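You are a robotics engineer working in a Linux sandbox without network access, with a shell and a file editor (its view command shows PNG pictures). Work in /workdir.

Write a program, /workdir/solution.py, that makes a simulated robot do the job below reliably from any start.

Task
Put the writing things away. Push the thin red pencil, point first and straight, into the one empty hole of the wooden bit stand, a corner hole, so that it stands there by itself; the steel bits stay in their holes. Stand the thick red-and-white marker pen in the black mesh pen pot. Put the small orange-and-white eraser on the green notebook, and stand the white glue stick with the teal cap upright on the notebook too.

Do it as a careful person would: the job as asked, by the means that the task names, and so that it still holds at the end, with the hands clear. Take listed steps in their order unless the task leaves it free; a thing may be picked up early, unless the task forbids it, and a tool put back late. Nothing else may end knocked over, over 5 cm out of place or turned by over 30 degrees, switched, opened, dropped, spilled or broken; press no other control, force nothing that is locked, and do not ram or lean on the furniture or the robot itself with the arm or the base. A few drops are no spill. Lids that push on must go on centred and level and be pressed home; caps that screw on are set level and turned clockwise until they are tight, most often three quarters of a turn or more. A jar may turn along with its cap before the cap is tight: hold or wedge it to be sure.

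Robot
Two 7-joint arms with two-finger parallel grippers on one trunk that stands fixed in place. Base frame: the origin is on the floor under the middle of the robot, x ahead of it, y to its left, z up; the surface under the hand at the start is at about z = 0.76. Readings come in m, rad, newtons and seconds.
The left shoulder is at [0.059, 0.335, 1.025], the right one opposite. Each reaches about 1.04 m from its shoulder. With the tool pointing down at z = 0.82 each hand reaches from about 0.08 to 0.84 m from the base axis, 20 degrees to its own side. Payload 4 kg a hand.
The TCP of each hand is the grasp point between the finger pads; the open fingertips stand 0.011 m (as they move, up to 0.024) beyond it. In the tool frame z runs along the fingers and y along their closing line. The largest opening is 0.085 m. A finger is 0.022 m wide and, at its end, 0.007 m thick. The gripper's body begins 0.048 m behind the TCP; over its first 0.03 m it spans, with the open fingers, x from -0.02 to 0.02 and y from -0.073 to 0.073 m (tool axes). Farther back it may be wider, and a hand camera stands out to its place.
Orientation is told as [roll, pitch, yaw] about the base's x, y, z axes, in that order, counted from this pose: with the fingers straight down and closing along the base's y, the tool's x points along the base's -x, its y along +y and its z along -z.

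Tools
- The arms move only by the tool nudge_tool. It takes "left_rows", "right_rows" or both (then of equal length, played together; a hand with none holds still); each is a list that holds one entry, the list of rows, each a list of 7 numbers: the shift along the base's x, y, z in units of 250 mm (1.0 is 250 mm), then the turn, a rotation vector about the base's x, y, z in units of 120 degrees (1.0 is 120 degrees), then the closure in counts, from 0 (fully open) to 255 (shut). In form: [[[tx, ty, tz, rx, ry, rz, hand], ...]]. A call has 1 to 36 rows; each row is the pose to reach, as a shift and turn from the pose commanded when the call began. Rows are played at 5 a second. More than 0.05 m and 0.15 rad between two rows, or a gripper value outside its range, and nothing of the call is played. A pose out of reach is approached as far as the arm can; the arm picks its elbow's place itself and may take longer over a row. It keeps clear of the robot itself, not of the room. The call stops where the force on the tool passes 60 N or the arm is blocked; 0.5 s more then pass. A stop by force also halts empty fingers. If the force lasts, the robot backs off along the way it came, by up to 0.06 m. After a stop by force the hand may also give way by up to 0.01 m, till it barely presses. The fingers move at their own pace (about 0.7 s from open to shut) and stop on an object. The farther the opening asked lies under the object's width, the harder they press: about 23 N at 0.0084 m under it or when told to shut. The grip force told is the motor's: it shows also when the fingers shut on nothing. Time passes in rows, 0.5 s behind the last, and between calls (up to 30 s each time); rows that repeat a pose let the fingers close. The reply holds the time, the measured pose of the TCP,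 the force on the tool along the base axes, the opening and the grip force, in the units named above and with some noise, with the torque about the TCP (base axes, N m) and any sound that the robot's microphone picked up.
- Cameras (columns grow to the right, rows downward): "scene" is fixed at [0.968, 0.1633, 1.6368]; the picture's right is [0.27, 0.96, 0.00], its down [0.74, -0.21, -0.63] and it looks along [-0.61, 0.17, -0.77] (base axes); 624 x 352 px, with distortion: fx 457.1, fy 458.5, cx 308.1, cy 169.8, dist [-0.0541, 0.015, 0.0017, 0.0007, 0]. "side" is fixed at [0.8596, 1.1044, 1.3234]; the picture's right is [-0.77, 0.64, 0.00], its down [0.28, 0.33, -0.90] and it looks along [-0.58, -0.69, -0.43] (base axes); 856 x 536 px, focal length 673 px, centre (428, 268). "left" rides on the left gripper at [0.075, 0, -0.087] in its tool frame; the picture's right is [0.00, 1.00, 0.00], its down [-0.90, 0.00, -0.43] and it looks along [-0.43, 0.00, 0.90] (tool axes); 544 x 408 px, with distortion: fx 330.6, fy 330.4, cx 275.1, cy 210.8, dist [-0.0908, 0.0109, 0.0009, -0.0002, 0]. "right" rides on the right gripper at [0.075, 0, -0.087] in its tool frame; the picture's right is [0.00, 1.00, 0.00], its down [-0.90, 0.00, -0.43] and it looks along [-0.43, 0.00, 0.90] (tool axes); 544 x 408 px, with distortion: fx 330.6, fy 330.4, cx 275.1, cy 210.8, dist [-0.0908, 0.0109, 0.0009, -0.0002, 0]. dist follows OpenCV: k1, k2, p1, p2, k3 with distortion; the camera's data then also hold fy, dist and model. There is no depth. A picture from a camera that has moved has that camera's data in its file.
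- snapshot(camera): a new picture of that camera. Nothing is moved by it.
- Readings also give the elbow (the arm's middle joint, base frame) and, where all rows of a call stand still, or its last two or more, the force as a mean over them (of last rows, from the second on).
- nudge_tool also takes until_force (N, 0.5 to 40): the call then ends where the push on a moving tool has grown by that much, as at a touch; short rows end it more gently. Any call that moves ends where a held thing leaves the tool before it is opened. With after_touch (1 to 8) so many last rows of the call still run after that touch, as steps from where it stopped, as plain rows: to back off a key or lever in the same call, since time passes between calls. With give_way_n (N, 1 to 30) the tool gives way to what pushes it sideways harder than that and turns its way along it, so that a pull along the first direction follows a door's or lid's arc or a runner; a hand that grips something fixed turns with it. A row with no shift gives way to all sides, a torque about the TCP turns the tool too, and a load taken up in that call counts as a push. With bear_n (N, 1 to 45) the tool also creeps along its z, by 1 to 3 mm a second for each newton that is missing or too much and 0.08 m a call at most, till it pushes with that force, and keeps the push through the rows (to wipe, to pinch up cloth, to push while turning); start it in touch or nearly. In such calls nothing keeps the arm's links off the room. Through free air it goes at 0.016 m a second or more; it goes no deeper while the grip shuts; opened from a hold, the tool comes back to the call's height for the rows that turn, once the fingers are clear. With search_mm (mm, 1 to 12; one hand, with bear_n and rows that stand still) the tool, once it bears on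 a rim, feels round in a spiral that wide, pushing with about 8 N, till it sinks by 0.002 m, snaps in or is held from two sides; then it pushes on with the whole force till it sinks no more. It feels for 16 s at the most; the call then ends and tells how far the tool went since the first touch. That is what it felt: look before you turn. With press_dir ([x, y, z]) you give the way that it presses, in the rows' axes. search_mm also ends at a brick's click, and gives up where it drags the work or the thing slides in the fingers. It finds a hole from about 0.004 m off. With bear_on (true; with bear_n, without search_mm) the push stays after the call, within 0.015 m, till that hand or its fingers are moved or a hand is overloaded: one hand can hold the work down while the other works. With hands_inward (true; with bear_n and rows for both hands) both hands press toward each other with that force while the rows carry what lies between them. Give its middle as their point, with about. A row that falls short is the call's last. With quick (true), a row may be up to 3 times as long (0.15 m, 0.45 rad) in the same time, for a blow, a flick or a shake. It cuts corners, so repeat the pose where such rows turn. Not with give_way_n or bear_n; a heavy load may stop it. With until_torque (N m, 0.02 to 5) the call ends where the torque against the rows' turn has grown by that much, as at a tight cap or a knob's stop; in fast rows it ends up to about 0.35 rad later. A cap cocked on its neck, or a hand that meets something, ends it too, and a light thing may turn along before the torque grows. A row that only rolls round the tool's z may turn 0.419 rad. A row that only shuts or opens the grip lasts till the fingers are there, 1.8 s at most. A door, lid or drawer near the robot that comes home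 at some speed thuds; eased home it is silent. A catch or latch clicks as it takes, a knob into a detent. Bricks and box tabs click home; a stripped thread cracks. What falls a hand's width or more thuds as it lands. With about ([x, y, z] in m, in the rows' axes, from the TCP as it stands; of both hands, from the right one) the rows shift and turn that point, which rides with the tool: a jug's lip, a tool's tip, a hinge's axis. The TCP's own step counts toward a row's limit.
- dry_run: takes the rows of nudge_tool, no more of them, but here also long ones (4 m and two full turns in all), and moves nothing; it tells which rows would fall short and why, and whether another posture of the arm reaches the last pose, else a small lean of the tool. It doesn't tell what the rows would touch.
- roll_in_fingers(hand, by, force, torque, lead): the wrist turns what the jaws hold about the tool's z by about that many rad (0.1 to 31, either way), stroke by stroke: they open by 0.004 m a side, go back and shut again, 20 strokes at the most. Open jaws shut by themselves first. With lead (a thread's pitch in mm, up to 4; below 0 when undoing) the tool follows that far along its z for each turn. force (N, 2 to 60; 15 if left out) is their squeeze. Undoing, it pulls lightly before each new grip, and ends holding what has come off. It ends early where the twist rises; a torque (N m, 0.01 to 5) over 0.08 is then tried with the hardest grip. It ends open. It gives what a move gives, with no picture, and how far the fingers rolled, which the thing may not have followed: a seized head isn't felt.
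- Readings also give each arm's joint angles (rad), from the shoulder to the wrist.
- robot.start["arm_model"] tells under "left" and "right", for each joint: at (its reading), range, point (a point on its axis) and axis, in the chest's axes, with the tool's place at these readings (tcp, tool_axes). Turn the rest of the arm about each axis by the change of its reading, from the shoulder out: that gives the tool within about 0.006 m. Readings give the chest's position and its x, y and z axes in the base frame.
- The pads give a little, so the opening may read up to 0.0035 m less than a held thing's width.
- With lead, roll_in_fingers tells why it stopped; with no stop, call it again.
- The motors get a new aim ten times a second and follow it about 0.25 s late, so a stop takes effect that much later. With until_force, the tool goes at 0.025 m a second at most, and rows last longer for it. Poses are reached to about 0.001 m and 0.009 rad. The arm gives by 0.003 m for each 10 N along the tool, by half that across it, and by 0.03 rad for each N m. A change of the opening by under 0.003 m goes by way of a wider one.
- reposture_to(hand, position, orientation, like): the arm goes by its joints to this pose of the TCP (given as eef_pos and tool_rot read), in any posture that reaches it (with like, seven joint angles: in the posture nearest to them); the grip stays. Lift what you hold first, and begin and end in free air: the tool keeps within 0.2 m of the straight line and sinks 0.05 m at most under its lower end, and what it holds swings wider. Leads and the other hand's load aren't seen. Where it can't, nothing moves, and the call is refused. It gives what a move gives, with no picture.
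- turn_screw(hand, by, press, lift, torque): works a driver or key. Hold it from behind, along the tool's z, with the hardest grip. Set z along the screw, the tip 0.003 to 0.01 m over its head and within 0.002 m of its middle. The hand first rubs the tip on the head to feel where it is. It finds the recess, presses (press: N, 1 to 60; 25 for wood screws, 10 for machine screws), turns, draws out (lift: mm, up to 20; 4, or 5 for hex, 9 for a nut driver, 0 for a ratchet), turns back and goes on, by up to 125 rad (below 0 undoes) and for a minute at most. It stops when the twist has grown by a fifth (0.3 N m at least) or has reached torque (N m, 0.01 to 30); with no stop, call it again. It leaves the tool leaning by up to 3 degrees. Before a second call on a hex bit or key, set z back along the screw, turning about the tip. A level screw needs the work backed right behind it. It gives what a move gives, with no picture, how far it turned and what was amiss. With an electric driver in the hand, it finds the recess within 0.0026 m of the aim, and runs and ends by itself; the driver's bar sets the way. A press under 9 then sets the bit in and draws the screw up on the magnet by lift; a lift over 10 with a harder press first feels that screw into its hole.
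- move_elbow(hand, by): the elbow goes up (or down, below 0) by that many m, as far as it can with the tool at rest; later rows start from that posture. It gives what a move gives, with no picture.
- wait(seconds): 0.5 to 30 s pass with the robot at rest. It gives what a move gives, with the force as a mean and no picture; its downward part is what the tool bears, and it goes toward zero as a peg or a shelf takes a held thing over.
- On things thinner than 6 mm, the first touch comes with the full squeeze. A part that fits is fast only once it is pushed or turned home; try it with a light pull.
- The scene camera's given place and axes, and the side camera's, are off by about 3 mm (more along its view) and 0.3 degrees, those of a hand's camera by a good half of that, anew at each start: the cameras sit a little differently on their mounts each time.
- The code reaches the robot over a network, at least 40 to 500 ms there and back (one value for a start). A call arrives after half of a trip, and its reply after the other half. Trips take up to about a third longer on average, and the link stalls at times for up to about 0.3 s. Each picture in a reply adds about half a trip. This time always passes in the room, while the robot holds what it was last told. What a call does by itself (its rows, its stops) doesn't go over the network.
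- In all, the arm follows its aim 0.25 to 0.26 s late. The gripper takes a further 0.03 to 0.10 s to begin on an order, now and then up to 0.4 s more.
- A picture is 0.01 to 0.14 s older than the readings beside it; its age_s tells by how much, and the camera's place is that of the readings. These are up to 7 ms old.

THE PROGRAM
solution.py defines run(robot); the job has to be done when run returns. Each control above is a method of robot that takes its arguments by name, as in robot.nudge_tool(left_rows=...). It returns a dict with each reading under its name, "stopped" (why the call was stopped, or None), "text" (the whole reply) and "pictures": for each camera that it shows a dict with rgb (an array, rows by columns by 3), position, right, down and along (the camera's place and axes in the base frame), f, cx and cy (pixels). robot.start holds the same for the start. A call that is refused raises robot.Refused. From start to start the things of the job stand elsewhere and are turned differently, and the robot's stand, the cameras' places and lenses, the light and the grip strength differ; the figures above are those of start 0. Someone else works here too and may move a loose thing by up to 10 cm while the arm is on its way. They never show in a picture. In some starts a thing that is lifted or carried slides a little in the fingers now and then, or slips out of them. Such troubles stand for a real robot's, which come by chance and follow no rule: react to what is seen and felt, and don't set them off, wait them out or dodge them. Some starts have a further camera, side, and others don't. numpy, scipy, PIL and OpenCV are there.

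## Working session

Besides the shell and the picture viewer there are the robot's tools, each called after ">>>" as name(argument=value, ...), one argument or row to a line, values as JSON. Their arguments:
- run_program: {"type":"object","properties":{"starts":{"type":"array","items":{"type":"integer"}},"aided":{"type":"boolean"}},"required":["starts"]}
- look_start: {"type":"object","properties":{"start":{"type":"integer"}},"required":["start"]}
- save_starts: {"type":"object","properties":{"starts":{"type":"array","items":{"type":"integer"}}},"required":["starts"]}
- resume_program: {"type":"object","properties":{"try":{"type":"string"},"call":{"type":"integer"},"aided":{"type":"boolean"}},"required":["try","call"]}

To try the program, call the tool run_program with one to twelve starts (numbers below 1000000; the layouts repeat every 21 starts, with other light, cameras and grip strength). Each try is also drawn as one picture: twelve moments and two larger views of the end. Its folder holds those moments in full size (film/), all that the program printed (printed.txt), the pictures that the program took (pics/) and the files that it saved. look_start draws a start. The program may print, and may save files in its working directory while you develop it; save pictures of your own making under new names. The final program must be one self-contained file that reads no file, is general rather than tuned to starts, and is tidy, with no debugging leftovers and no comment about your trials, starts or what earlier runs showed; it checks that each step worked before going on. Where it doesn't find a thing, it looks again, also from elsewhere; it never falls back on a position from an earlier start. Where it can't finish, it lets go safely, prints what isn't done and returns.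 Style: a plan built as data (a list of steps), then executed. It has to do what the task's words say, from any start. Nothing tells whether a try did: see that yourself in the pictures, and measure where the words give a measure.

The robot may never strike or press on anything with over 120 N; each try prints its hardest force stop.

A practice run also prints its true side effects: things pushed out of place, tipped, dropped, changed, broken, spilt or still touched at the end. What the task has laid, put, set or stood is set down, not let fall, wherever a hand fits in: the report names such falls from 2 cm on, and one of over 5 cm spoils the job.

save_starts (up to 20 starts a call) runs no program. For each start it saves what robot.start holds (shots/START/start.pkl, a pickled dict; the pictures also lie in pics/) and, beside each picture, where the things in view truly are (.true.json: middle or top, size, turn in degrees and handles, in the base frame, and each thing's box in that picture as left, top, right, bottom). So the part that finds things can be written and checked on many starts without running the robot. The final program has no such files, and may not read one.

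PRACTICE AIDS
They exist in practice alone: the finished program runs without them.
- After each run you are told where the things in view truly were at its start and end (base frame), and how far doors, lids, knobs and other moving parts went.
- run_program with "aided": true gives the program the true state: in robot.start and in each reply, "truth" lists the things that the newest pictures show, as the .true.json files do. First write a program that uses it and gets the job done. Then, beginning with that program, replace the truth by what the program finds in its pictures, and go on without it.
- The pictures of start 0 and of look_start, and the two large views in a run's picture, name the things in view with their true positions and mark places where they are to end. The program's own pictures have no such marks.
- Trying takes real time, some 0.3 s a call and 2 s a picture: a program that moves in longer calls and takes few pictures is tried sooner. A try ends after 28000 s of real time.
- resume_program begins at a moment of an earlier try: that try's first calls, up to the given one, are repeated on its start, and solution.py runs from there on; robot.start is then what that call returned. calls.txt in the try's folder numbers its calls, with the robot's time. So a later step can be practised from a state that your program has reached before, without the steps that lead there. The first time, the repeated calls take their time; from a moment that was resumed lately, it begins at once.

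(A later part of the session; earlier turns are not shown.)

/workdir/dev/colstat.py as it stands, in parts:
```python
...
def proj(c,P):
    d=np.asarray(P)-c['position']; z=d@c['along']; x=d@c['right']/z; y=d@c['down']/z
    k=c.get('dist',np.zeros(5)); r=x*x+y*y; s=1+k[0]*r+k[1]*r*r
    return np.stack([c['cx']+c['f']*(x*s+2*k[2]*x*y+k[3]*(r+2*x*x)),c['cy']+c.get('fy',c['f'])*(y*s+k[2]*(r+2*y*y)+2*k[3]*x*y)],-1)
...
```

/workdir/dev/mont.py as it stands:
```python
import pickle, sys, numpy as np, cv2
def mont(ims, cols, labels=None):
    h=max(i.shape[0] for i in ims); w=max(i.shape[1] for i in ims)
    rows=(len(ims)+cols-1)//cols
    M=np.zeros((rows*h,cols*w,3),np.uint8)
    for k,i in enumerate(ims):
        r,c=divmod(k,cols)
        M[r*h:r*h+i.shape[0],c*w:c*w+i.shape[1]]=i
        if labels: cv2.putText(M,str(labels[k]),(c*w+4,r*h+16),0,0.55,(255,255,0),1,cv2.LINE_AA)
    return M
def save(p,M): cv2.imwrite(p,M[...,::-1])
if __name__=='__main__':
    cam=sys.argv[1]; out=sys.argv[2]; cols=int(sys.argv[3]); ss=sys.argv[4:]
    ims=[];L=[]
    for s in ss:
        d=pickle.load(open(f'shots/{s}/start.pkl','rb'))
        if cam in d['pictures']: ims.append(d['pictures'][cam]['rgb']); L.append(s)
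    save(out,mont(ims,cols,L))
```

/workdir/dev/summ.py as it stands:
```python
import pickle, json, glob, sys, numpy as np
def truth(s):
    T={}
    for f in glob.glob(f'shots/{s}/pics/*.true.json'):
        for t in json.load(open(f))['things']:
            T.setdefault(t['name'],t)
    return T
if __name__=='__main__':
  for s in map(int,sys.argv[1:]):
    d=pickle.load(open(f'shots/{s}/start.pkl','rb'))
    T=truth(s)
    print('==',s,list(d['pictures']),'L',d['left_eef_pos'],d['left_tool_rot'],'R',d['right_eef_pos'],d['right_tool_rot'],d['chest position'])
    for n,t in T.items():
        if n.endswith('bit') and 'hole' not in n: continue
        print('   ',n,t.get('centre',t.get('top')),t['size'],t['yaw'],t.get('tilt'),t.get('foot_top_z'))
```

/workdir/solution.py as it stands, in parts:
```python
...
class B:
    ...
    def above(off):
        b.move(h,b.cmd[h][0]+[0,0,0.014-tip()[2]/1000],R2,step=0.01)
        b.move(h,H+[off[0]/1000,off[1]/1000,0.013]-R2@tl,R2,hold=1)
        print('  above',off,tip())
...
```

>>> save_starts(
  starts=[900060,900061,900062,900063,900064,900065,900066,900067,900068,900069,900070,900071,900072,900073,900074,900075,900076,900077,900078,900079],
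)

```text
shots/900060: start.pkl, pics/000_scene.true.json, pics/000_right.true.json, pics/000_left.true.json, pics/000_side.true.json
shots/900061: start.pkl, pics/000_scene.true.json, pics/000_right.true.json, pics/000_left.true.json, pics/000_side.true.json
shots/900062: start.pkl, pics/000_scene.true.json, pics/000_right.true.json, pics/000_left.true.json, pics/000_side.true.json
shots/900063: start.pkl, pics/000_scene.true.json, pics/000_right.true.json, pics/000_left.true.json, pics/000_side.true.json
shots/900064: start.pkl, pics/000_scene.true.json, pics/000_right.true.json, pics/000_left.true.json, pics/000_side.true.json
shots/900065: start.pkl, pics/000_scene.true.json, pics/000_right.true.json, pics/000_left.true.json, pics/000_side.true.json
shots/900066: start.pkl, pics/000_scene.true.json, pics/000_right.true.json, pics/000_left.true.json, pics/000_side.true.json
shots/900067: start.pkl, pics/000_scene.true.json, pics/000_right.true.json, pics/000_left.true.json, pics/000_side.true.json
shots/900068: start.pkl, pics/000_scene.true.json, pics/000_right.true.json, pics/000_left.true.json, pics/000_side.true.json
shots/900069: start.pkl, pics/000_scene.true.json, pics/000_right.true.json, pics/000_left.true.json, pics/000_side.true.json
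shots/900070: start.pkl, pics/000_scene.true.json, pics/000_right.true.json, pics/000_left.true.json, pics/000_side.true.json
shots/900071: start.pkl, pics/000_scene.true.json, pics/000_right.true.json, pics/000_left.true.json, pics/000_side.true.json
shots/900072: start.pkl, pics/000_scene.true.json, pics/000_right.true.json, pics/000_left.true.json, pics/000_side.true.json
shots/900073: start.pkl, pics/000_scene.true.json, pics/000_right.true.json, pics/000_left.true.json, pics/000_side.true.json
shots/900074: start.pkl, pics/000_scene.true.json, pics/000_right.true.json, pics/000_left.true.json, pics/000_side.true.json
shots/900075: start.pkl, pics/000_scene.true.json, pics/000_right.true.json, pics/000_left.true.json, pics/000_side.true.json
shots/900076: start.pkl, pics/000_scene.true.json, pics/000_right.true.json, pics/000_left.true.json, pics/000_side.true.json
shots/900077: start.pkl, pics/000_scene.true.json, pics/000_right.true.json, pics/000_left.true.json, pics/000_side.true.json
shots/900078: start.pkl, pics/000_scene.true.json, pics/000_right.true.json, pics/000_left.true.json, pics/000_side.true.json
shots/900079: start.pkl, pics/000_scene.true.json, pics/000_right.true.json, pics/000_left.true.json, pics/000_side.true.json
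```

```bash
cd /workdir; cat > dev/io_.py <<'E'
import json, cv2, numpy as np, pickle, glob
def load(png):
    c=json.load(open(png[:-4]+'.json'))
    for k in ('position','right','down','along','dist'):
        if k in c: c[k]=np.array(c[k],float)
    c['rgb']=np.ascontiguousarray(cv2.imread(png)[...,::-1]); return c
E
python3 - <<'E'
import sys; sys.path.insert(0,'dev')
from colstat import *; from io_ import *; from mont import *
def ortho(c,ctr,yaw,L,W,res=0.00025):
    a=np.radians(yaw); u=np.array([np.cos(a),np.sin(a),0]); v=np.array([np.sin(a),-np.cos(a),0])
    X,Y=np.meshgrid(np.arange(-L,L,res),np.arange(-W,W,res))
    px=proj(c,np.array(ctr)+X[...,None]*u+Y[...,None]*v).astype(np.float32)
    im=cv2.remap(c['rgb'],px[...,0],px[...,1],cv2.INTER_CUBIC)
    for m in np.arange(-int(L*100),int(L*100)+1):
        x=int((m/100+L)/res); cv2.line(im,(x,0),(x,14 if m%5 else 28),(0,255,255),1)
    for m in np.arange(-int(W*100),int(W*100)+1):
        y=int((m/100+W)/res); cv2.line(im,(0,y),(14 if m else 28,y),(0,255,255),1)
    return im
R='runs/003_start0/pics/'
a=ortho(load(R+'008_left.png'),[0.32,0.35,0.764],-90,0.1,0.015)
b=ortho(load(R+'002_left.png'),[0.32,0.55,0.769],-90,0.1,0.02)
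c=ortho(load(R+'006_left.png'),[0.42,0.38,0.779],-90,0.1,0.04)
d=ortho(load('shots/0/pics/000_left.png'),[0.33,0.765,0.772],-62,0.1,0.02)
e=load('shots/0/pics/000_side.png'); g=e['rgb'][240:320,215:355]; g=cv2.resize(g,None,fx=5.7,fy=5.7,interpolation=cv2.INTER_CUBIC)
print(proj(e,[[0.436,0.132,z] for z in (0.76,0.8,0.81,0.82,0.857)]))
g=np.pad(g,((0,0),(0,800-g.shape[1]),(0,0)))
save('view/m1.png',np.vstack([a,b,c,d,g]))
E
```

```text
[[254.21191466 307.31315879]
 [251.58243187 286.69197282]
 [250.91258111 281.43880401]
 [250.23762417 276.145591  ]
 [247.69490688 256.20484588]]
```

View /workdir/view/m1.png

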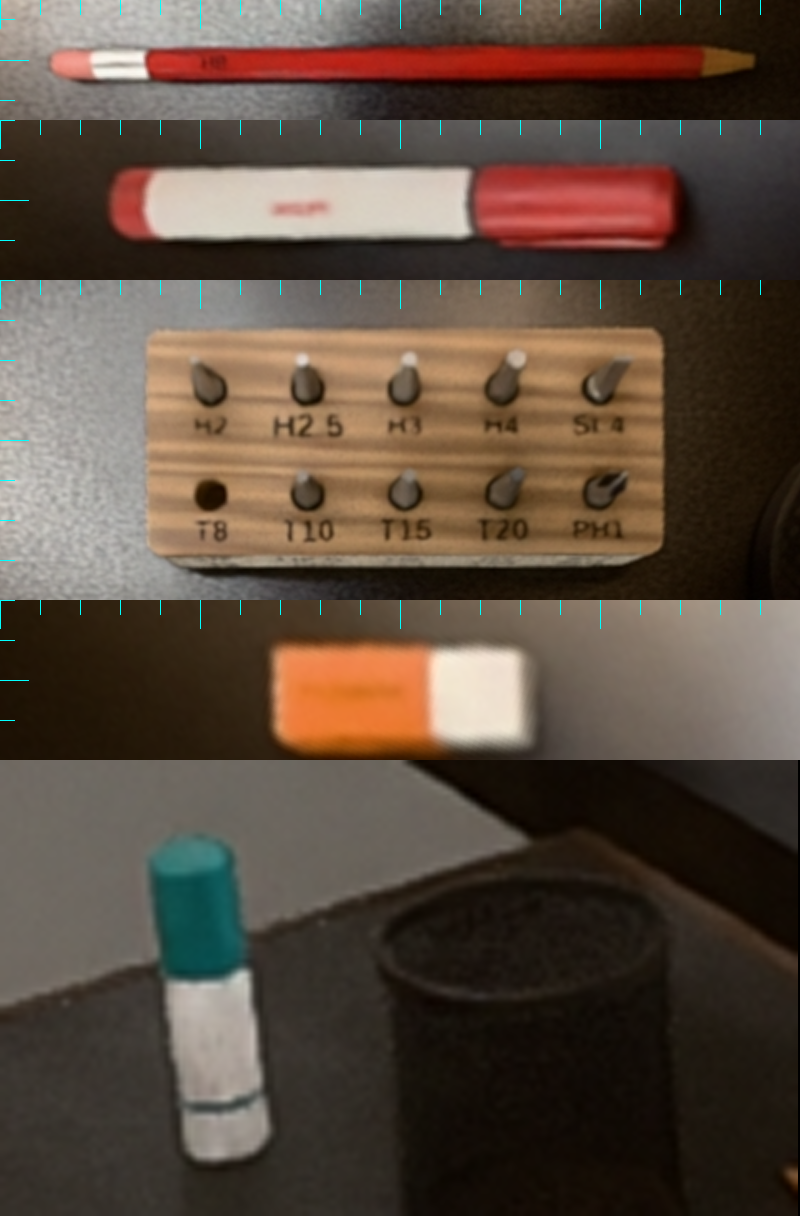

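```bash
cd /workdir; mkdir -p src; cat > src/00_head.py <<'E'
"""Put the writing things away: pencil into the bit stand, marker into the pen pot,
eraser and glue stick onto the notebook.

Things are found by fitting small colour models to the pictures. Every move is chosen
with a model of the arm and of what stands on the table. The job itself is the list PLAN.
"""
import itertools
from dataclasses import dataclass, field, replace

import cv2
import numpy as np
from scipy.spatial.transform import Rotation

TABLE = 0.76
UP = np.array([0.0, 0.0, 1.0])
HANDS = ("left", "right")


class Setback(Exception):
    """A try at a step went wrong in a way that another try may mend."""


def unit(v):
    return v / np.maximum(np.linalg.norm(v, axis=-1, keepdims=True), 1e-9)


def level(yaw):
    """Level unit vector(s) with this heading."""
    yaw = np.asarray(yaw, float)
    return np.stack([np.cos(yaw), np.sin(yaw), np.zeros_like(yaw)], -1)


def wrap(angle):
    return (angle + np.pi) % (2 * np.pi) - np.pi


def ramp(x, zero, one):
    return np.clip((x - zero) / (one - zero), 0.0, 1.0)


def apart(a, b):
    """Distance between two points as seen from above."""
    return float(np.hypot(a[0] - b[0], a[1] - b[1]))


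def grid(*axes):
    return np.array(list(itertools.product(*axes)), float)

E
cat > src/10_things.py <<'E'

# ---------------------------------------------------------------- the things

@dataclass(frozen=True)
class Kind:
    """Size and looks of a thing. Its own x runs along its length; z points up or,
    on a round thing, toward the camera. A patch is (colour, wanted, weight, points)."""
    size: tuple
    round: bool = False
    key: str = ""           # the colour by which it is first noticed ...
    key_x: float = 0.0      # ... and where along its length that colour lies
    patches: tuple = ()


def barrel(start, end, radius, count):
    """Points on the near side of a round thing."""
    return np.array([[x, radius * np.sin(a), radius * np.cos(a)]
                     for x in np.linspace(start, end, count) for a in (-0.75, 0.0, 0.75)])


def flanks(start, end, offset, count):
    return grid(np.linspace(start, end, count), (-offset, offset), (0.0,))


def outline(start, end, half_width, heights, count=5):
    """Points round a rectangle."""
    sides = grid(np.linspace(start, end, count), (-half_width, half_width), heights)
    return np.vstack([sides, grid((start, end), (-half_width / 3, half_width / 3), heights)])


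HOLES = grid((-0.048, -0.024, 0.0, 0.024, 0.048), (-0.013, 0.013), (0.0095,))
CORNER_HOLES = HOLES[np.abs(HOLES[:, 0]) > 0.04]
HOLE_DEPTH = 0.009
BIT_HEIGHT = 0.016          # above the stand
PAINT = (-0.063, 0.0745)    # where the pencil's red paint begins and ends
POT_FLOOR = 0.005

KINDS = {
    "pencil": Kind((0.172, 0.0076, 0.0076), True, "red", 0.0, (
        ("red", True, 3.0, barrel(-0.055, 0.066, 0.003, 9)),
        ("red", True, 1.0, np.vstack([barrel(-0.061, -0.058, 0.003, 2), barrel(0.0695, 0.0725, 0.003, 2)])),
        ("red", False, 1.0, np.vstack([barrel(-0.068, -0.065, 0.003, 2), barrel(0.0765, 0.0795, 0.002, 2)])),
        ("red", False, 1.5, flanks(-0.055, 0.066, 0.008, 7)),
        ("white", True, 0.4, barrel(-0.074, -0.066, 0.002, 3)),
        ("pink", True, 0.3, barrel(-0.083, -0.080, 0.002, 2)),
        ("tan", True, 0.4, barrel(0.077, 0.083, 0.001, 3)))),
    "marker": Kind((0.135, 0.018, 0.018), True, "red", 0.043, (
        ("red", True, 3.0, barrel(0.021, 0.064, 0.0085, 6)),
        ("white", True, 2.0, barrel(-0.056, 0.014, 0.008, 6)),
        ("red", True, 0.5, barrel(-0.065, -0.063, 0.005, 2)),
        ("red", False, 1.0, np.vstack([flanks(0.022, 0.064, 0.015, 4), flanks(0.076, 0.082, 0.003, 2)])),
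        ("white", False, 0.3, flanks(-0.05, 0.01, 0.014, 4)))),
    "glue": Kind((0.097, 0.025, 0.025), True, "teal", 0.036, (
        ("teal", True, 3.0, np.vstack([barrel(0.016, 0.045, 0.0115, 4), flanks(0.018, 0.045, 0.010, 3),
                                       grid((0.047,), (0.0,), (-0.009, 0.0))])),
        ("teal", False, 1.5, np.vstack([flanks(0.018, 0.045, 0.018, 4), grid((0.055,), (-0.006, 0.006), (-0.016,))])),
        ("white", True, 0.8, np.vstack([barrel(-0.024, 0.008, 0.011, 4), barrel(-0.045, -0.040, 0.011, 2)])),
        ("white", False, 0.2, flanks(-0.044, 0.0, 0.018, 4)))),
    "eraser": Kind((0.062, 0.022, 0.012), False, "orange", -0.012, (
        ("orange", True, 3.0, outline(-0.029, 0.006, 0.009, (-0.004, 0.006), 4)),
        ("white", True, 2.0, outline(0.013, 0.028, 0.008, (0.006,), 3)),
        ("orange", False, 1.5, outline(-0.043, 0.024, 0.022, (0.0,), 5)),
        ("white", False, 0.4, outline(0.012, 0.042, 0.021, (0.0,), 3)[[0, 1, 2, 3, 4, 5, 8, 9]]))),
    "notebook": Kind((0.21, 0.15, 0.013), False, "green", 0.0, (
        ("green", True, 2.0, outline(-0.100, 0.100, 0.068, (0.0065,), 7)),
        ("green", True, 1.0, grid(np.linspace(-0.08, 0.08, 5), (-0.045, 0.0, 0.045), (0.0065,))),
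        ("green", False, 1.0, outline(-0.117, 0.117, 0.087, (0.0,), 7)))),
    "stand": Kind((0.128, 0.056, 0.019), False, "wood", 0.0, (
        ("wood", True, 2.0, outline(-0.061, 0.061, 0.0255, (0.0095,), 9)),
        ("wood", True, 1.0, grid((-0.058, -0.036, -0.012, 0.012, 0.036, 0.058), (-0.013, 0.0, 0.013), (0.0095,))),
        ("wood", False, 2.0, outline(-0.080, 0.080, 0.044, (0.0,), 7)),
        ("wood", False, 0.3, HOLES))),
    "pot": Kind((0.098, 0.08, 0.08), True),
}


@dataclass
class Thing:
    """Where a thing is: its middle and the direction of its length."""
    name: str
    centre: np.ndarray
    axis: np.ndarray
    score: float = 1.0

    @property
    def kind(self):
        return KINDS[self.name]

    @property
    def yaw(self):
        return float(np.arctan2(self.axis[1], self.axis[0]))

    @property
    def upright(self):
        return abs(self.axis[2]) > 0.7

    @property
    def height(self):
        return self.kind.size[0 if self.upright else 2]

    @property
    def top(self):
        return self.centre[2] + self.height / 2

    @property
    def foot(self):
        return self.centre[2] - self.height / 2

    @property
    def frame(self):
        """Axes of a thing that lies flat, as columns."""
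        return np.column_stack([self.axis, np.cross(UP, self.axis), UP])

    def point(self, local):
        return self.centre + np.asarray(local) @ self.frame.T

    def inset(self, points):
        """How far points lie inside the outline of a thing that lies flat."""
        local = (np.asarray(points) - self.centre) @ self.frame
        return (np.array(self.kind.size[:2]) / 2 - np.abs(local[..., :2])).min(-1)

E
cat > src/20_vision.py <<'E'

# ---------------------------------------------------------------- seeing

FOUND = 0.62    # a fit this good counts as a sighting
UNSEEN = 0.55   # what a hidden point adds to a fit


def colour_maps(rgb):
    """For each colour name, how much each pixel looks like it (0 to 1)."""
    hue, sat, value = cv2.split(cv2.cvtColor(rgb.astype(np.float32) / 255, cv2.COLOR_RGB2HSV))
    hue = (hue + 60) % 360 - 60
    coloured = ramp(sat * value, 0.05, 0.11)

    def hues(low, high, soft):
        return ramp(hue, low - soft, low + soft) * ramp(hue, high + soft, high - soft) * coloured

    lit = ramp(value, 0.22, 0.36)
    maps = {
        "red": hues(-16, 15, 4) * ramp(sat, 0.38, 0.58),
        "pink": hues(-16, 17, 4) * ramp(sat, 0.18, 0.32) * lit,
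        "orange": hues(15, 36, 3) * ramp(sat, 0.40, 0.56) * ramp(value, 0.36, 0.56),
        "tan": hues(20, 46, 4) * ramp(sat, 0.22, 0.40) * lit,
        "wood": hues(22, 42, 4) * ramp(sat, 0.22, 0.34) * ramp(sat, 0.82, 0.70) * ramp(value, 0.28, 0.44),
        "green": hues(85, 145, 8) * ramp(sat, 0.18, 0.30),
        "teal": hues(155, 195, 6) * ramp(sat, 0.25, 0.42),
        "white": ramp(sat, 0.38, 0.24) * ramp(value, 0.15, 0.85),
    }
    return {name: image.astype(np.float32) for name, image in maps.items()}


def sample(image, pixels):
    """The image's values at pixel positions of any shape."""
    flat = np.clip(pixels, -9, 9999).reshape(-1, 2).astype(np.float32)
    padded = np.resize(flat, (len(flat) // 1024 + 1, 1024, 2))
    values = cv2.remap(image, padded, None, cv2.INTER_LINEAR, borderMode=cv2.BORDER_CONSTANT)
    return values.reshape(-1)[:len(flat)].reshape(pixels.shape[:-1])


class View:
    """A picture with its camera. `covered` lists corner sets of what blocks the view."""

    def __init__(self, picture, covered=()):
        self.rgb = np.asarray(picture["rgb"], np.uint8)
        self.eye = np.array(picture["position"], float)
        self.axes = np.array([picture[key] for key in ("right", "down", "along")], float)
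        self.focal = np.array([picture["f"], picture.get("fy", picture["f"])], float)
        self.middle = np.array([picture["cx"], picture["cy"]], float)
        self.dist = np.array(picture.get("dist", np.zeros(5)), float)
        self.colour = colour_maps(self.rgb)
        self.open = np.ones(self.rgb.shape[:2], np.float32)
        for corners in covered:
            hull = cv2.convexHull(np.round(self.project(corners, limit=9.0)).astype(np.int32))
            cv2.fillConvexPoly(self.open, hull, 0.0)

    def project(self, points, limit=1.3):
        local = (np.asarray(points) - self.eye) @ self.axes.T
        depth = np.maximum(local[..., 2], 1e-3)
        x, y = np.clip(local[..., 0] / depth, -limit, limit), np.clip(local[..., 1] / depth, -limit, limit)
        k1, k2, p1, p2 = self.dist[:4]
        r2 = np.minimum(x * x + y * y, 2.0)
        scale = 1 + r2 * (k1 + k2 * r2)
        u = x * scale + 2 * p1 * x * y + p2 * (r2 + 2 * x * x)
        v = y * scale + 2 * p2 * x * y + p1 * (r2 + 2 * y * y)
        return np.stack([u, v], -1) * self.focal + self.middle

    def rays(self, pixels):
        matrix = np.array([[self.focal[0], 0, self.middle[0]], [0, self.focal[1], self.middle[1]], [0, 0, 1]])
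        flat = cv2.undistortPoints(np.array(pixels, float).reshape(-1, 1, 2), matrix, self.dist)[:, 0]
        return unit(np.column_stack([flat, np.ones(len(flat))]) @ self.axes)

    def on_plane(self, pixels, z):
        rays = self.rays(pixels)
        return self.eye + rays * ((z - self.eye[2]) / np.minimum(rays[:, 2:], -1e-3))

    def shows(self, points):
        """The share of these points that is in the picture and not covered."""
        return float(sample(self.open, self.project(points)).mean())

    def match(self, kind, centres, axes, tops=UP):
        """How well the picture agrees (0 to 1) with a thing of this kind at each of many poses."""
        if kind.round:
            tops = self.eye - centres
            tops = tops - axes * (tops * axes).sum(-1, keepdims=True)
        tops = unit(np.broadcast_to(tops, centres.shape))
        frames = np.stack([axes, np.cross(tops, axes), tops], 1)
        total = 0.0
        for colour, wanted, weight, points in kind.patches:
            pixels = self.project(centres[:, None] + points @ frames)
            value, seen = sample(self.colour[colour], pixels), sample(self.open, pixels)
            agreement = seen * (value if wanted else 1 - value) + (1 - seen) * UNSEEN
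            total = total + weight * np.log(0.1 + 0.9 * agreement.mean(1))
        return np.exp(total / sum(patch[2] for patch in kind.patches))


def climb(score, start, steps, shrinks=5):
    """Pattern search for the best parameters; `score` rates many sets at once."""
    best, moves = np.array(start, float), grid(*[(0, -1, 1)] * len(steps)) * steps
    for _ in range(40):
        scores = score(best + moves)
        index = int(np.argmax(scores))
        best = best + moves[index]
        if index == 0:
            moves, shrinks = moves / 2, shrinks - 1
            if shrinks == 0:
                break
    return best, float(scores[index])


def in_workspace(points):
    return (points[..., 0] > 0.15) & (points[..., 0] < 1.2) & (np.abs(points[..., 1]) < 1.2)


def find(view, name, support=TABLE, upright=False, near=None, within=0.15):
    """The best fit of a thing that rests at the height `support`, or None."""
    kind = KINDS[name]
    z = support + kind.size[0 if upright else 2] / 2
    mask = (view.colour[kind.key] * view.open > 0.5).astype(np.uint8)
    _, labels, stats, _ = cv2.connectedComponentsWithStats(mask)
    rows, columns = np.nonzero(mask)
    if len(rows) < 4:
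        return None
    seeds = view.on_plane(np.column_stack([columns, rows]), z + (kind.key_x if upright else 0.0))
    pixel_area = (np.linalg.norm(seeds - view.eye, axis=1) / view.focal[0]) ** 2
    keep = in_workspace(seeds) & (stats[labels[rows, columns], cv2.CC_STAT_AREA] * pixel_area < 0.06)
    if near is not None:
        keep &= np.linalg.norm(seeds[:, :2] - near[:2], axis=1) < within + abs(kind.key_x)
    if not keep.any():
        return None
    cell = max(0.005, kind.size[1] / 5)
    seeds = seeds[keep]
    seeds = seeds[np.unique(np.round(seeds[:, :2] / cell), axis=0, return_index=True)[1], :2]
    seeds = seeds[::len(seeds) // 700 + 1]
    yaws = [0.0] if upright else np.linspace(-np.pi, np.pi, 60 if name == "pencil" else 24, endpoint=False)

    def poses(params):
        axes = np.tile(UP, (len(params), 1)) if upright else level(params[:, 2])
        return np.column_stack([params[:, :2], np.full(len(params), z)]), axes

    def score(params):
        return view.match(kind, *poses(params))

    guesses = np.column_stack([np.repeat(seeds, len(yaws), 0), np.tile(yaws, len(seeds))])
    if not upright:
        guesses[:, :2] -= kind.key_x * level(guesses[:, 2])[:, :2]
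    scores = score(guesses)
    fits = []
    for _ in range(4):
        guess = guesses[np.argmax(scores)]
        fits.append(climb(score, guess, [0.004, 0.004, 0.06]))
        alike = np.linalg.norm(guesses[:, :2] - guess[:2], axis=1) < 0.03
        scores[alike & (np.abs(wrap(guesses[:, 2] - guess[2])) < 0.8)] = 0.0
    params, quality = max(fits, key=lambda fit: fit[1])
    centres, axes = poses(params[None])
    return Thing(name, centres[0], axes[0], quality)

E
cat > dev/evalv.py <<'E'
import sys,os,time; sys.path.insert(0,'dev')
from summ import *
exec(''.join(open(f'src/{f}').read() for f in sorted(os.listdir('src')) if f<'29'))
NAMES={'pencil':'pencil','marker':'marker pen','glue':'glue stick','eraser':'eraser','notebook':'notebook','stand':'bit stand'}
def starts(): return sorted(int(s) for s in os.listdir('shots'))
def truthall(s):
    T=truth(s)
    if 'bit stand' not in T:
        h=T['stand hole for the size eight star bit']; a=np.radians(h['yaw']); 
        T['bit stand']={'centre':list(np.array(h['top'])+0.048*level(a)+0.013*level(a+np.pi/2)),'yaw':h['yaw']}
    return T
if __name__=='__main__':
    names=sys.argv[1].split(','); res=[]
    for s in starts()[::int(sys.argv[2]) if len(sys.argv)>2 else 1]:
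        d=pickle.load(open(f'shots/{s}/start.pkl','rb')); T=truthall(s)
        for cam,c in d['pictures'].items():
            v=View(c)
            for n in names:
                t0=time.time(); f=find(v,n,upright=n=='glue'); dt=time.time()-t0
                t=T[NAMES[n]]; ty=np.radians(t['yaw'])+(np.pi/2 if n=='notebook' else 0)
                if f is None: res.append((n,cam,s,0,9,0,dt,0,0)); continue
                dy=wrap(f.yaw-ty) if n in('pencil','marker','eraser') else wrap(2*(f.yaw-ty))/2 if n!='glue' else 0
                res.append((n,cam,s,f.score,apart(f.centre,t['centre']),np.degrees(dy),dt,*f.centre[:2]))
    for n in names:
        for cam in ('left','right','scene','side'):
            r=[x for x in res if x[0]==n and x[1]==cam]; g=[x for x in r if x[4]<0.035]; b=[x for x in r if x[4]>=0.035]
            gg=[x for x in g if x[3]>0.62]
            p=lambda a,q,k=2:' '.join(f'{y:.{k}f}' for y in np.percentile(a,q)) if len(a) else '-'
            print(f'{n:8s} {cam:5s} good {len(g):2d}/{len(r)} score',p([x[3] for x in g],[0,10,50]),'| err mm',p([x[4]*1e3 for x in gg],[50,90,100],1),'yaw',p([abs(x[5]) for x in gg],[50,90,100],1),'| false',[(x[2],round(x[3],2)) for x in sorted(b,key=lambda x:-x[3])[:3]],'t',p([x[6] for x in r],[50,100]))
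E
time python3 dev/evalv.py pencil,marker,glue,eraser,notebook,stand
```

```text
pencil   left  good 80/80 score 0.80 0.85 0.94 | err mm 2.1 3.9 7.1 yaw 0.4 0.7 1.3 | false [] t 0.08 0.14
pencil   right good 68/80 score 0.59 0.80 0.96 | err mm 1.9 4.3 6.8 yaw 0.2 0.7 2.4 | false [(48, 0.68), (6, 0.68), (26, 0.68)] t 0.08 0.12
pencil   scene good 79/80 score 0.49 0.63 0.77 | err mm 5.6 11.1 17.0 yaw 0.4 1.7 4.1 | false [(900074, 0.55)] t 0.11 0.18
pencil   side  good 79/80 score 0.69 0.81 0.87 | err mm 5.0 10.1 17.6 yaw 0.2 0.9 1.5 | false [(27, 0.68)] t 0.19 0.33
marker   left  good 79/80 score 0.82 0.88 0.92 | err mm 2.7 4.2 7.8 yaw 0.9 1.9 3.2 | false [(900074, 0.85)] t 0.04 0.05
marker   right good 38/80 score 0.71 0.86 0.88 | err mm 3.3 5.9 8.5 yaw 1.3 2.9 3.0 | false [(21, 0.74), (59, 0.71), (26, 0.71)] t 0.03 0.04
marker   scene good 80/80 score 0.73 0.82 0.90 | err mm 5.9 10.1 20.6 yaw 1.2 5.6 6.9 | false [] t 0.04 0.06
marker   side  good 80/80 score 0.77 0.89 0.95 | err mm 4.9 10.2 21.8 yaw 1.5 3.4 5.2 | false [] t 0.06 0.08
glue     left  good 53/80 score 0.58 0.71 0.93 | err mm 2.2 4.8 6.2 yaw 0.0 0.0 0.0 | false [(9, 0), (10, 0), (12, 0)] t 0.02 0.03
glue     right good 74/80 score 0.68 0.79 0.85 | err mm 2.0 4.0 6.9 yaw 0.0 0.0 0.0 | false [(5, 0), (17, 0), (18, 0)] t 0.02 0.02
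glue     scene good 80/80 score 0.58 0.78 0.87 | err mm 5.2 9.9 16.1 yaw 0.0 0.0 0.0 | false [] t 0.02 0.03
glue     side  good 80/80 score 0.63 0.85 0.95 | err mm 7.1 13.9 24.4 yaw 0.0 0.0 0.0 | false [] t 0.02 0.04
eraser   left  good 61/80 score 0.61 0.75 0.86 | err mm 3.0 6.3 26.8 yaw 2.2 9.3 174.5 | false [(12, 0.74), (38, 0.71), (17, 0.7)] t 0.03 0.06
eraser   right good 24/80 score 0.55 0.68 0.83 | err mm 4.1 9.2 21.3 yaw 2.1 4.4 26.5 | false [(900065, 0.72), (900071, 0.7), (47, 0.68)] t 0.03 0.06
eraser   scene good 78/80 score 0.62 0.73 0.86 | err mm 4.9 11.2 21.0 yaw 1.7 5.0 12.9 | false [(900077, 0.75), (7, 0.59)] t 0.04 0.08
eraser   side  good 80/80 score 0.72 0.77 0.90 | err mm 3.9 9.2 19.6 yaw 1.3 3.8 8.5 | false [] t 0.05 0.08
notebook left  good 69/80 score 0.63 0.82 0.95 | err mm 5.5 13.0 22.4 yaw 0.8 1.9 2.6 | false [(900064, 0.84), (900063, 0.77), (3, 0.76)] t 0.02 0.03
notebook right good 32/80 score 0.68 0.76 0.89 | err mm 9.1 19.2 28.0 yaw 1.1 1.9 26.5 | false [(45, 0.81), (36, 0.76), (51, 0.75)] t 0.02 0.03
notebook scene good 80/80 score 0.85 0.97 1.00 | err mm 6.4 14.7 27.2 yaw 0.8 1.7 2.6 | false [] t 0.02 0.03
notebook side  good 80/80 score 0.86 0.93 0.97 | err mm 7.4 17.5 24.7 yaw 0.4 1.1 1.9 | false [] t 0.02 0.04
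stand    left  good 62/80 score 0.56 0.79 0.89 | err mm 3.6 25.3 28.5 yaw 0.6 1.7 48.0 | false [(9, 0.79), (39, 0.79), (31, 0.77)] t 0.07 0.10
stand    right good 52/80 score 0.72 0.79 0.91 | err mm 2.6 16.1 28.1 yaw 0.4 1.3 3.2 | false [(56, 0.8), (36, 0.78), (3, 0.78)] t 0.07 0.11
stand    scene good 75/80 score 0.81 0.86 0.90 | err mm 5.2 11.1 25.7 yaw 0.4 1.7 3.7 | false [(41, 0.8), (42, 0.77), (1, 0.76)] t 0.07 0.10
stand    side  good 69/80 score 0.74 0.79 0.87 | err mm 8.2 25.0 32.8 yaw 1.1 4.2 28.3 | false [(900071, 0.85), (30, 0.84), (5, 0.83)] t 0.08 0.11
real	1m41.780s
user	1m41.806s
sys	0m4.603s
```

```bash
cd /workdir; cat > src/25_pot.py <<'E'

def ring_strength(view, xs, ys, z, radius):
    """For each place of a grid, how clearly a level ring of this radius shows round it."""
    cell = xs[1] - xs[0]
    plane = np.stack([*np.meshgrid(xs, ys, indexing="ij"), np.full((len(xs), len(ys)), z)], -1)
    pixels = view.project(plane)
    shade = np.log(view.rgb.astype(np.float32).mean(2) + 12)
    shade = cv2.GaussianBlur(sample(cv2.GaussianBlur(shade, (0, 0), 0.7), pixels), (0, 0), 0.6)
    dull = 1 - np.max([view.colour[name] for name in ("red", "orange", "wood", "green", "teal")], axis=0)
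    seen = cv2.erode(sample(view.open, pixels), np.ones((5, 5)))
    along_x, along_y = np.gradient(shade)
    weight = seen * sample(dull, pixels) / (along_x ** 2 + along_y ** 2 + 0.035 ** 2)
    offsets = np.arange(-int(radius / cell) - 4, int(radius / cell) + 5) * cell
    dx, dy = np.meshgrid(offsets, offsets, indexing="ij")
    ring = np.exp(-0.5 * ((np.hypot(dx, dy) - radius) / 0.0018) ** 2)
    ring, turn = ring / ring.sum(), 2 * np.arctan2(dy, dx)
    return (cv2.filter2D((along_x ** 2 - along_y ** 2) * weight, -1, ring * np.cos(turn), borderType=0)
            + cv2.filter2D(2 * along_x * along_y * weight, -1, ring * np.sin(turn), borderType=0))


def find_pot(views, near=None, within=0.15, avoid=()):
    """The black pot hardly differs from the table; its rim and its foot show as rings."""
    height, cell = KINDS["pot"].size[0], 0.002
    if near is None:
        xs, ys = np.arange(0.15, 1.1, cell), np.arange(-0.9, 1.1, cell)
    else:
        xs, ys = (np.arange(c - within - 0.05, c + within + 0.05, cell) for c in near[:2])
    total = 0.0
    for view in views:
        rim = ring_strength(view, xs, ys, TABLE + height - 0.002, 0.0385)
        foot = ring_strength(view, xs, ys, TABLE + 0.003, 0.036)
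        slack = np.ones((3, 3) if len(views) == 1 else (5, 5))
        strength = np.maximum(0.7 * rim + 0.3 * cv2.dilate(foot, np.ones((3, 3))), 0)
        total = total + cv2.GaussianBlur(cv2.dilate(strength, slack), (0, 0), 1.0)
    for place in avoid:
        total[np.hypot(xs[:, None] - place[0], ys - place[1]) < 0.04] = 0.0
    i, j = np.unravel_index(np.argmax(total), total.shape)
    if DEBUG is not None: DEBUG.update(total=total, xs=xs, ys=ys)
    return Thing("pot", np.array([xs[i], ys[j], TABLE + height / 2]), UP, float(total[i, j]))

DEBUG = {}
E
cat > src/28_hand.py <<'E'

# ---------------------------------------------------------------- the hand

MAX_OPENING = 0.085
PAD_HALF_WIDTH = 0.011


def tool_frame(yaw, tilt):
    """Tool axes (columns) with a level closing line. The camera's side faces `yaw`; with
    `tilt` above 0 the fingers point that way too and the camera is on top."""
    yaw, tilt = np.broadcast_arrays(yaw, tilt)
    ahead, tilt = level(yaw), tilt[..., None]
    x, z = np.cos(tilt) * ahead + np.sin(tilt) * UP, np.sin(tilt) * ahead - np.cos(tilt) * UP
    return np.stack([x, np.cross(z, x), z], -1)


def fingertip(opening):
    """How far the fingertips stand beyond the TCP."""
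    return float(np.interp(opening, [0.0, 0.018, 0.031, 0.045, 0.065, 0.085],
                           [0.0243, 0.0242, 0.0234, 0.0218, 0.0177, 0.011]))


def finger_corners(opening):
    """Corner sets, in the tool frame, of the parts of the fingers that the hand's camera sees."""
    tip, gap = fingertip(opening), opening / 2
    pad = grid((-0.012, 0.012), (gap - 0.001, gap + 0.009), (tip + 0.001, tip - 0.04))
    joint = grid((-0.014, 0.014), (gap, gap + 0.018), (tip - 0.028, tip - 0.06))
    link = np.vstack([grid((-0.015, 0.015), (gap + 0.012, gap + 0.026), (tip - 0.038,)),
                      grid((-0.02, 0.02), (0.004, 0.075), (-0.055,))])
    return [part * [1, side, 1] for part in (pad, joint, link) for side in (-1, 1)]

E
cat > dev/evalp.py <<'E'
from evalv import *
from mont import *
R0=np.diag([-1.,1,-1])
def mkview(d,cam):
    cov=[]
    if cam in HANDS:
        R=Rotation.from_euler('xyz',d[cam+'_tool_rot']).as_matrix()@R0
        cov=[np.array(d[cam+'_eef_pos'])+c@R.T for c in finger_corners(d[cam+'_width'])]
    return View(d['pictures'][cam],cov)
if __name__=='__main__':
  for s in starts()[::2]:
    d=pickle.load(open(f'shots/{s}/start.pkl','rb')); P=np.array(truthall(s)['pen pot']['centre'])
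    out=f'{s:6d}'; tot=0
    for cam in ('left','right','scene','side'):
        v=mkview(d,cam); f=find_pot([v]); D=DEBUG; m=np.hypot(D['xs'][:,None]-P[0],D['ys']-P[1])
        out+=f" | {D['total'][m<0.015].max():.2f} {D['total'][m>0.03].max():.2f}"
    t0=time.time(); f=find_pot([mkview(d,c) for c in ('left','right','scene')]); t=DEBUG['total']; k=np.unravel_index(np.argmax(t*(m>0.03)),t.shape)
    print(out,f"|| {f.score:.2f} err {apart(f.centre,P)*1e3:.0f} next {t[k]:.2f} at {D['xs'][k[0]]-P[0]:.2f},{D['ys'][k[1]]-P[1]:.2f} t {time.time()-t0:.1f}")
E
python3 dev/evalp.py
```

```text
     0 | 0.68 0.27 | 0.68 0.33 | 0.58 0.37 | 0.54 0.41 || 1.93 err 2 next 0.50 at 0.05,-0.06 t 0.4
     2 | 0.09 0.24 | 0.30 0.31 | 0.25 0.50 | 0.67 0.48 || 0.71 err 74 next 0.71 at 0.06,0.05 t 0.4
     4 | 0.14 0.21 | 0.56 0.27 | 0.68 0.56 | 0.62 0.48 || 1.38 err 2 next 0.56 at 0.28,-0.21 t 0.4
     6 | 0.43 0.27 | 0.51 0.31 | 0.63 0.31 | 0.63 0.52 || 1.59 err 5 next 0.50 at -0.23,0.19 t 0.4
     8 | 0.01 0.23 | 0.61 0.34 | 0.50 0.45 | 0.54 0.63 || 1.12 err 1 next 0.46 at 0.33,-0.10 t 0.4
    10 | 0.09 0.30 | 0.62 0.23 | 0.58 0.56 | 0.73 0.48 || 1.29 err 2 next 0.56 at 0.50,0.02 t 0.4
    12 | 0.19 0.23 | 0.64 0.28 | 0.45 0.59 | 0.55 0.47 || 1.27 err 1 next 0.67 at 0.60,0.07 t 0.4
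    14 | 0.11 0.25 | 0.62 0.31 | 0.44 0.44 | 0.63 0.34 || 1.13 err 6 next 0.53 at -0.12,-0.01 t 0.4
    16 | 0.10 0.24 | 0.61 0.31 | 0.24 0.50 | 0.63 0.38 || 0.95 err 0 next 0.51 at -0.25,0.00 t 0.4
    18 | 0.36 0.29 | 0.45 0.24 | 0.36 0.48 | 0.67 0.36 || 1.15 err 6 next 0.53 at -0.10,0.41 t 0.4
    20 | 0.07 0.21 | 0.67 0.27 | 0.51 0.50 | 0.60 0.43 || 1.25 err 2 next 0.51 at 0.30,-0.15 t 0.4
    22 | 0.52 0.25 | 0.64 0.35 | 0.48 0.51 | 0.59 0.35 || 1.65 err 1 next 0.52 at 0.33,0.04 t 0.4
    24 | 0.08 0.21 | 0.72 0.29 | 0.47 0.44 | 0.67 0.53 || 1.28 err 2 next 0.49 at 0.29,-0.15 t 0.4
    26 | 0.38 0.26 | 0.53 0.30 | 0.51 0.51 | 0.76 0.37 || 1.42 err 4 next 0.55 at 0.33,0.15 t 0.4
    28 | 0.10 0.24 | 0.62 0.29 | 0.27 0.48 | 0.64 0.36 || 0.97 err 4 next 0.48 at 0.39,-0.26 t 0.4
    30 | 0.00 0.26 | 0.37 0.32 | 0.50 0.59 | 0.57 0.44 || 0.87 err 4 next 0.60 at 0.42,-0.26 t 0.4
    32 | 0.40 0.31 | 0.55 0.32 | 0.63 0.35 | 0.71 0.66 || 1.59 err 1 next 0.62 at -0.13,-0.02 t 0.4
    34 | 0.00 0.28 | 0.60 0.30 | 0.58 0.37 | 0.63 0.52 || 1.19 err 4 next 0.49 at 0.22,0.17 t 0.4
    36 | 0.11 0.24 | 0.63 0.30 | 0.55 0.41 | 0.68 0.28 || 1.31 err 1 next 0.62 at 0.04,-0.02 t 0.4
    38 | 0.46 0.22 | 0.65 0.41 | 0.48 0.30 | 0.64 0.38 || 1.59 err 3 next 0.43 at 0.16,0.22 t 0.4
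    40 | 0.49 0.23 | 0.57 0.37 | 0.42 0.46 | 0.61 0.35 || 1.47 err 3 next 0.53 at -0.03,-0.00 t 0.4
    42 | 0.66 0.28 | 0.64 0.34 | 0.48 0.31 | 0.59 0.45 || 1.76 err 2 next 0.57 at 0.06,-0.05 t 0.4
    44 | 0.02 0.27 | 0.67 0.34 | 0.46 0.52 | 0.68 0.32 || 1.14 err 3 next 0.53 at -0.10,-0.10 t 0.4
    46 | 0.24 0.23 | 0.60 0.27 | 0.48 0.50 | 0.59 0.32 || 1.27 err 5 next 0.54 at 0.33,-0.12 t 0.4
    48 | 0.30 0.27 | 0.52 0.33 | 0.64 0.33 | 0.76 0.50 || 1.44 err 3 next 0.60 at -0.17,-0.07 t 0.4
    50 | 0.06 0.30 | 0.56 0.33 | 0.50 0.41 | 0.70 0.37 || 1.10 err 2 next 0.47 at 0.22,0.25 t 0.4
    52 | 0.00 0.24 | 0.66 0.24 | 0.46 0.51 | 0.72 0.35 || 0.99 err 1 next 0.56 at -0.02,-0.02 t 0.4
    54 | 0.67 0.26 | 0.66 0.32 | 0.53 0.52 | 0.63 0.54 || 1.88 err 2 next 0.59 at 0.39,0.11 t 0.4
    56 | 0.11 0.23 | 0.60 0.29 | 0.47 0.47 | 0.71 0.37 || 1.10 err 5 next 0.52 at 0.40,-0.13 t 0.4
    58 | 0.11 0.26 | 0.57 0.28 | 0.32 0.40 | 0.53 0.28 || 1.01 err 4 next 0.52 at -0.03,0.08 t 0.5
900060 | 0.70 0.28 | 0.69 0.36 | 0.62 0.34 | 0.61 0.31 || 2.01 err 3 next 0.74 at 0.05,-0.05 t 0.4
900062 | 0.39 0.24 | 0.65 0.27 | 0.54 0.44 | 0.55 0.54 || 1.57 err 5 next 0.56 at 0.05,0.06 t 0.4
900064 | 0.08 0.21 | 0.61 0.28 | 0.64 0.60 | 0.61 0.35 || 1.32 err 1 next 0.61 at 0.43,-0.30 t 0.4
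900066 | 0.42 0.26 | 0.60 0.30 | 0.32 0.43 | 0.70 0.60 || 1.35 err 1 next 0.50 at 0.07,0.04 t 0.4
900068 | 0.02 0.27 | 0.55 0.28 | 0.25 0.46 | 0.63 0.42 || 0.77 err 5 next 0.52 at 0.21,0.00 t 0.4
900070 | 0.00 0.23 | 0.65 0.23 | 0.58 0.46 | 0.64 0.40 || 1.24 err 2 next 0.56 at -0.07,-0.05 t 0.4
900072 | 0.66 0.38 | 0.67 0.31 | 0.37 0.54 | 0.57 0.57 || 1.70 err 1 next 0.66 at 0.18,-0.08 t 0.4
900074 | 0.06 0.24 | 0.68 0.30 | 0.45 0.51 | 0.64 0.36 || 1.12 err 4 next 0.62 at 0.33,0.44 t 0.4
900076 | 0.12 0.24 | 0.60 0.25 | 0.38 0.50 | 0.64 0.32 || 1.11 err 2 next 0.58 at 0.24,0.12 t 0.5
900078 | 0.00 0.22 | 0.16 0.24 | 0.62 0.38 | 0.70 0.29 || 0.77 err 9 next 0.50 at -0.09,0.41 t 0.5
```

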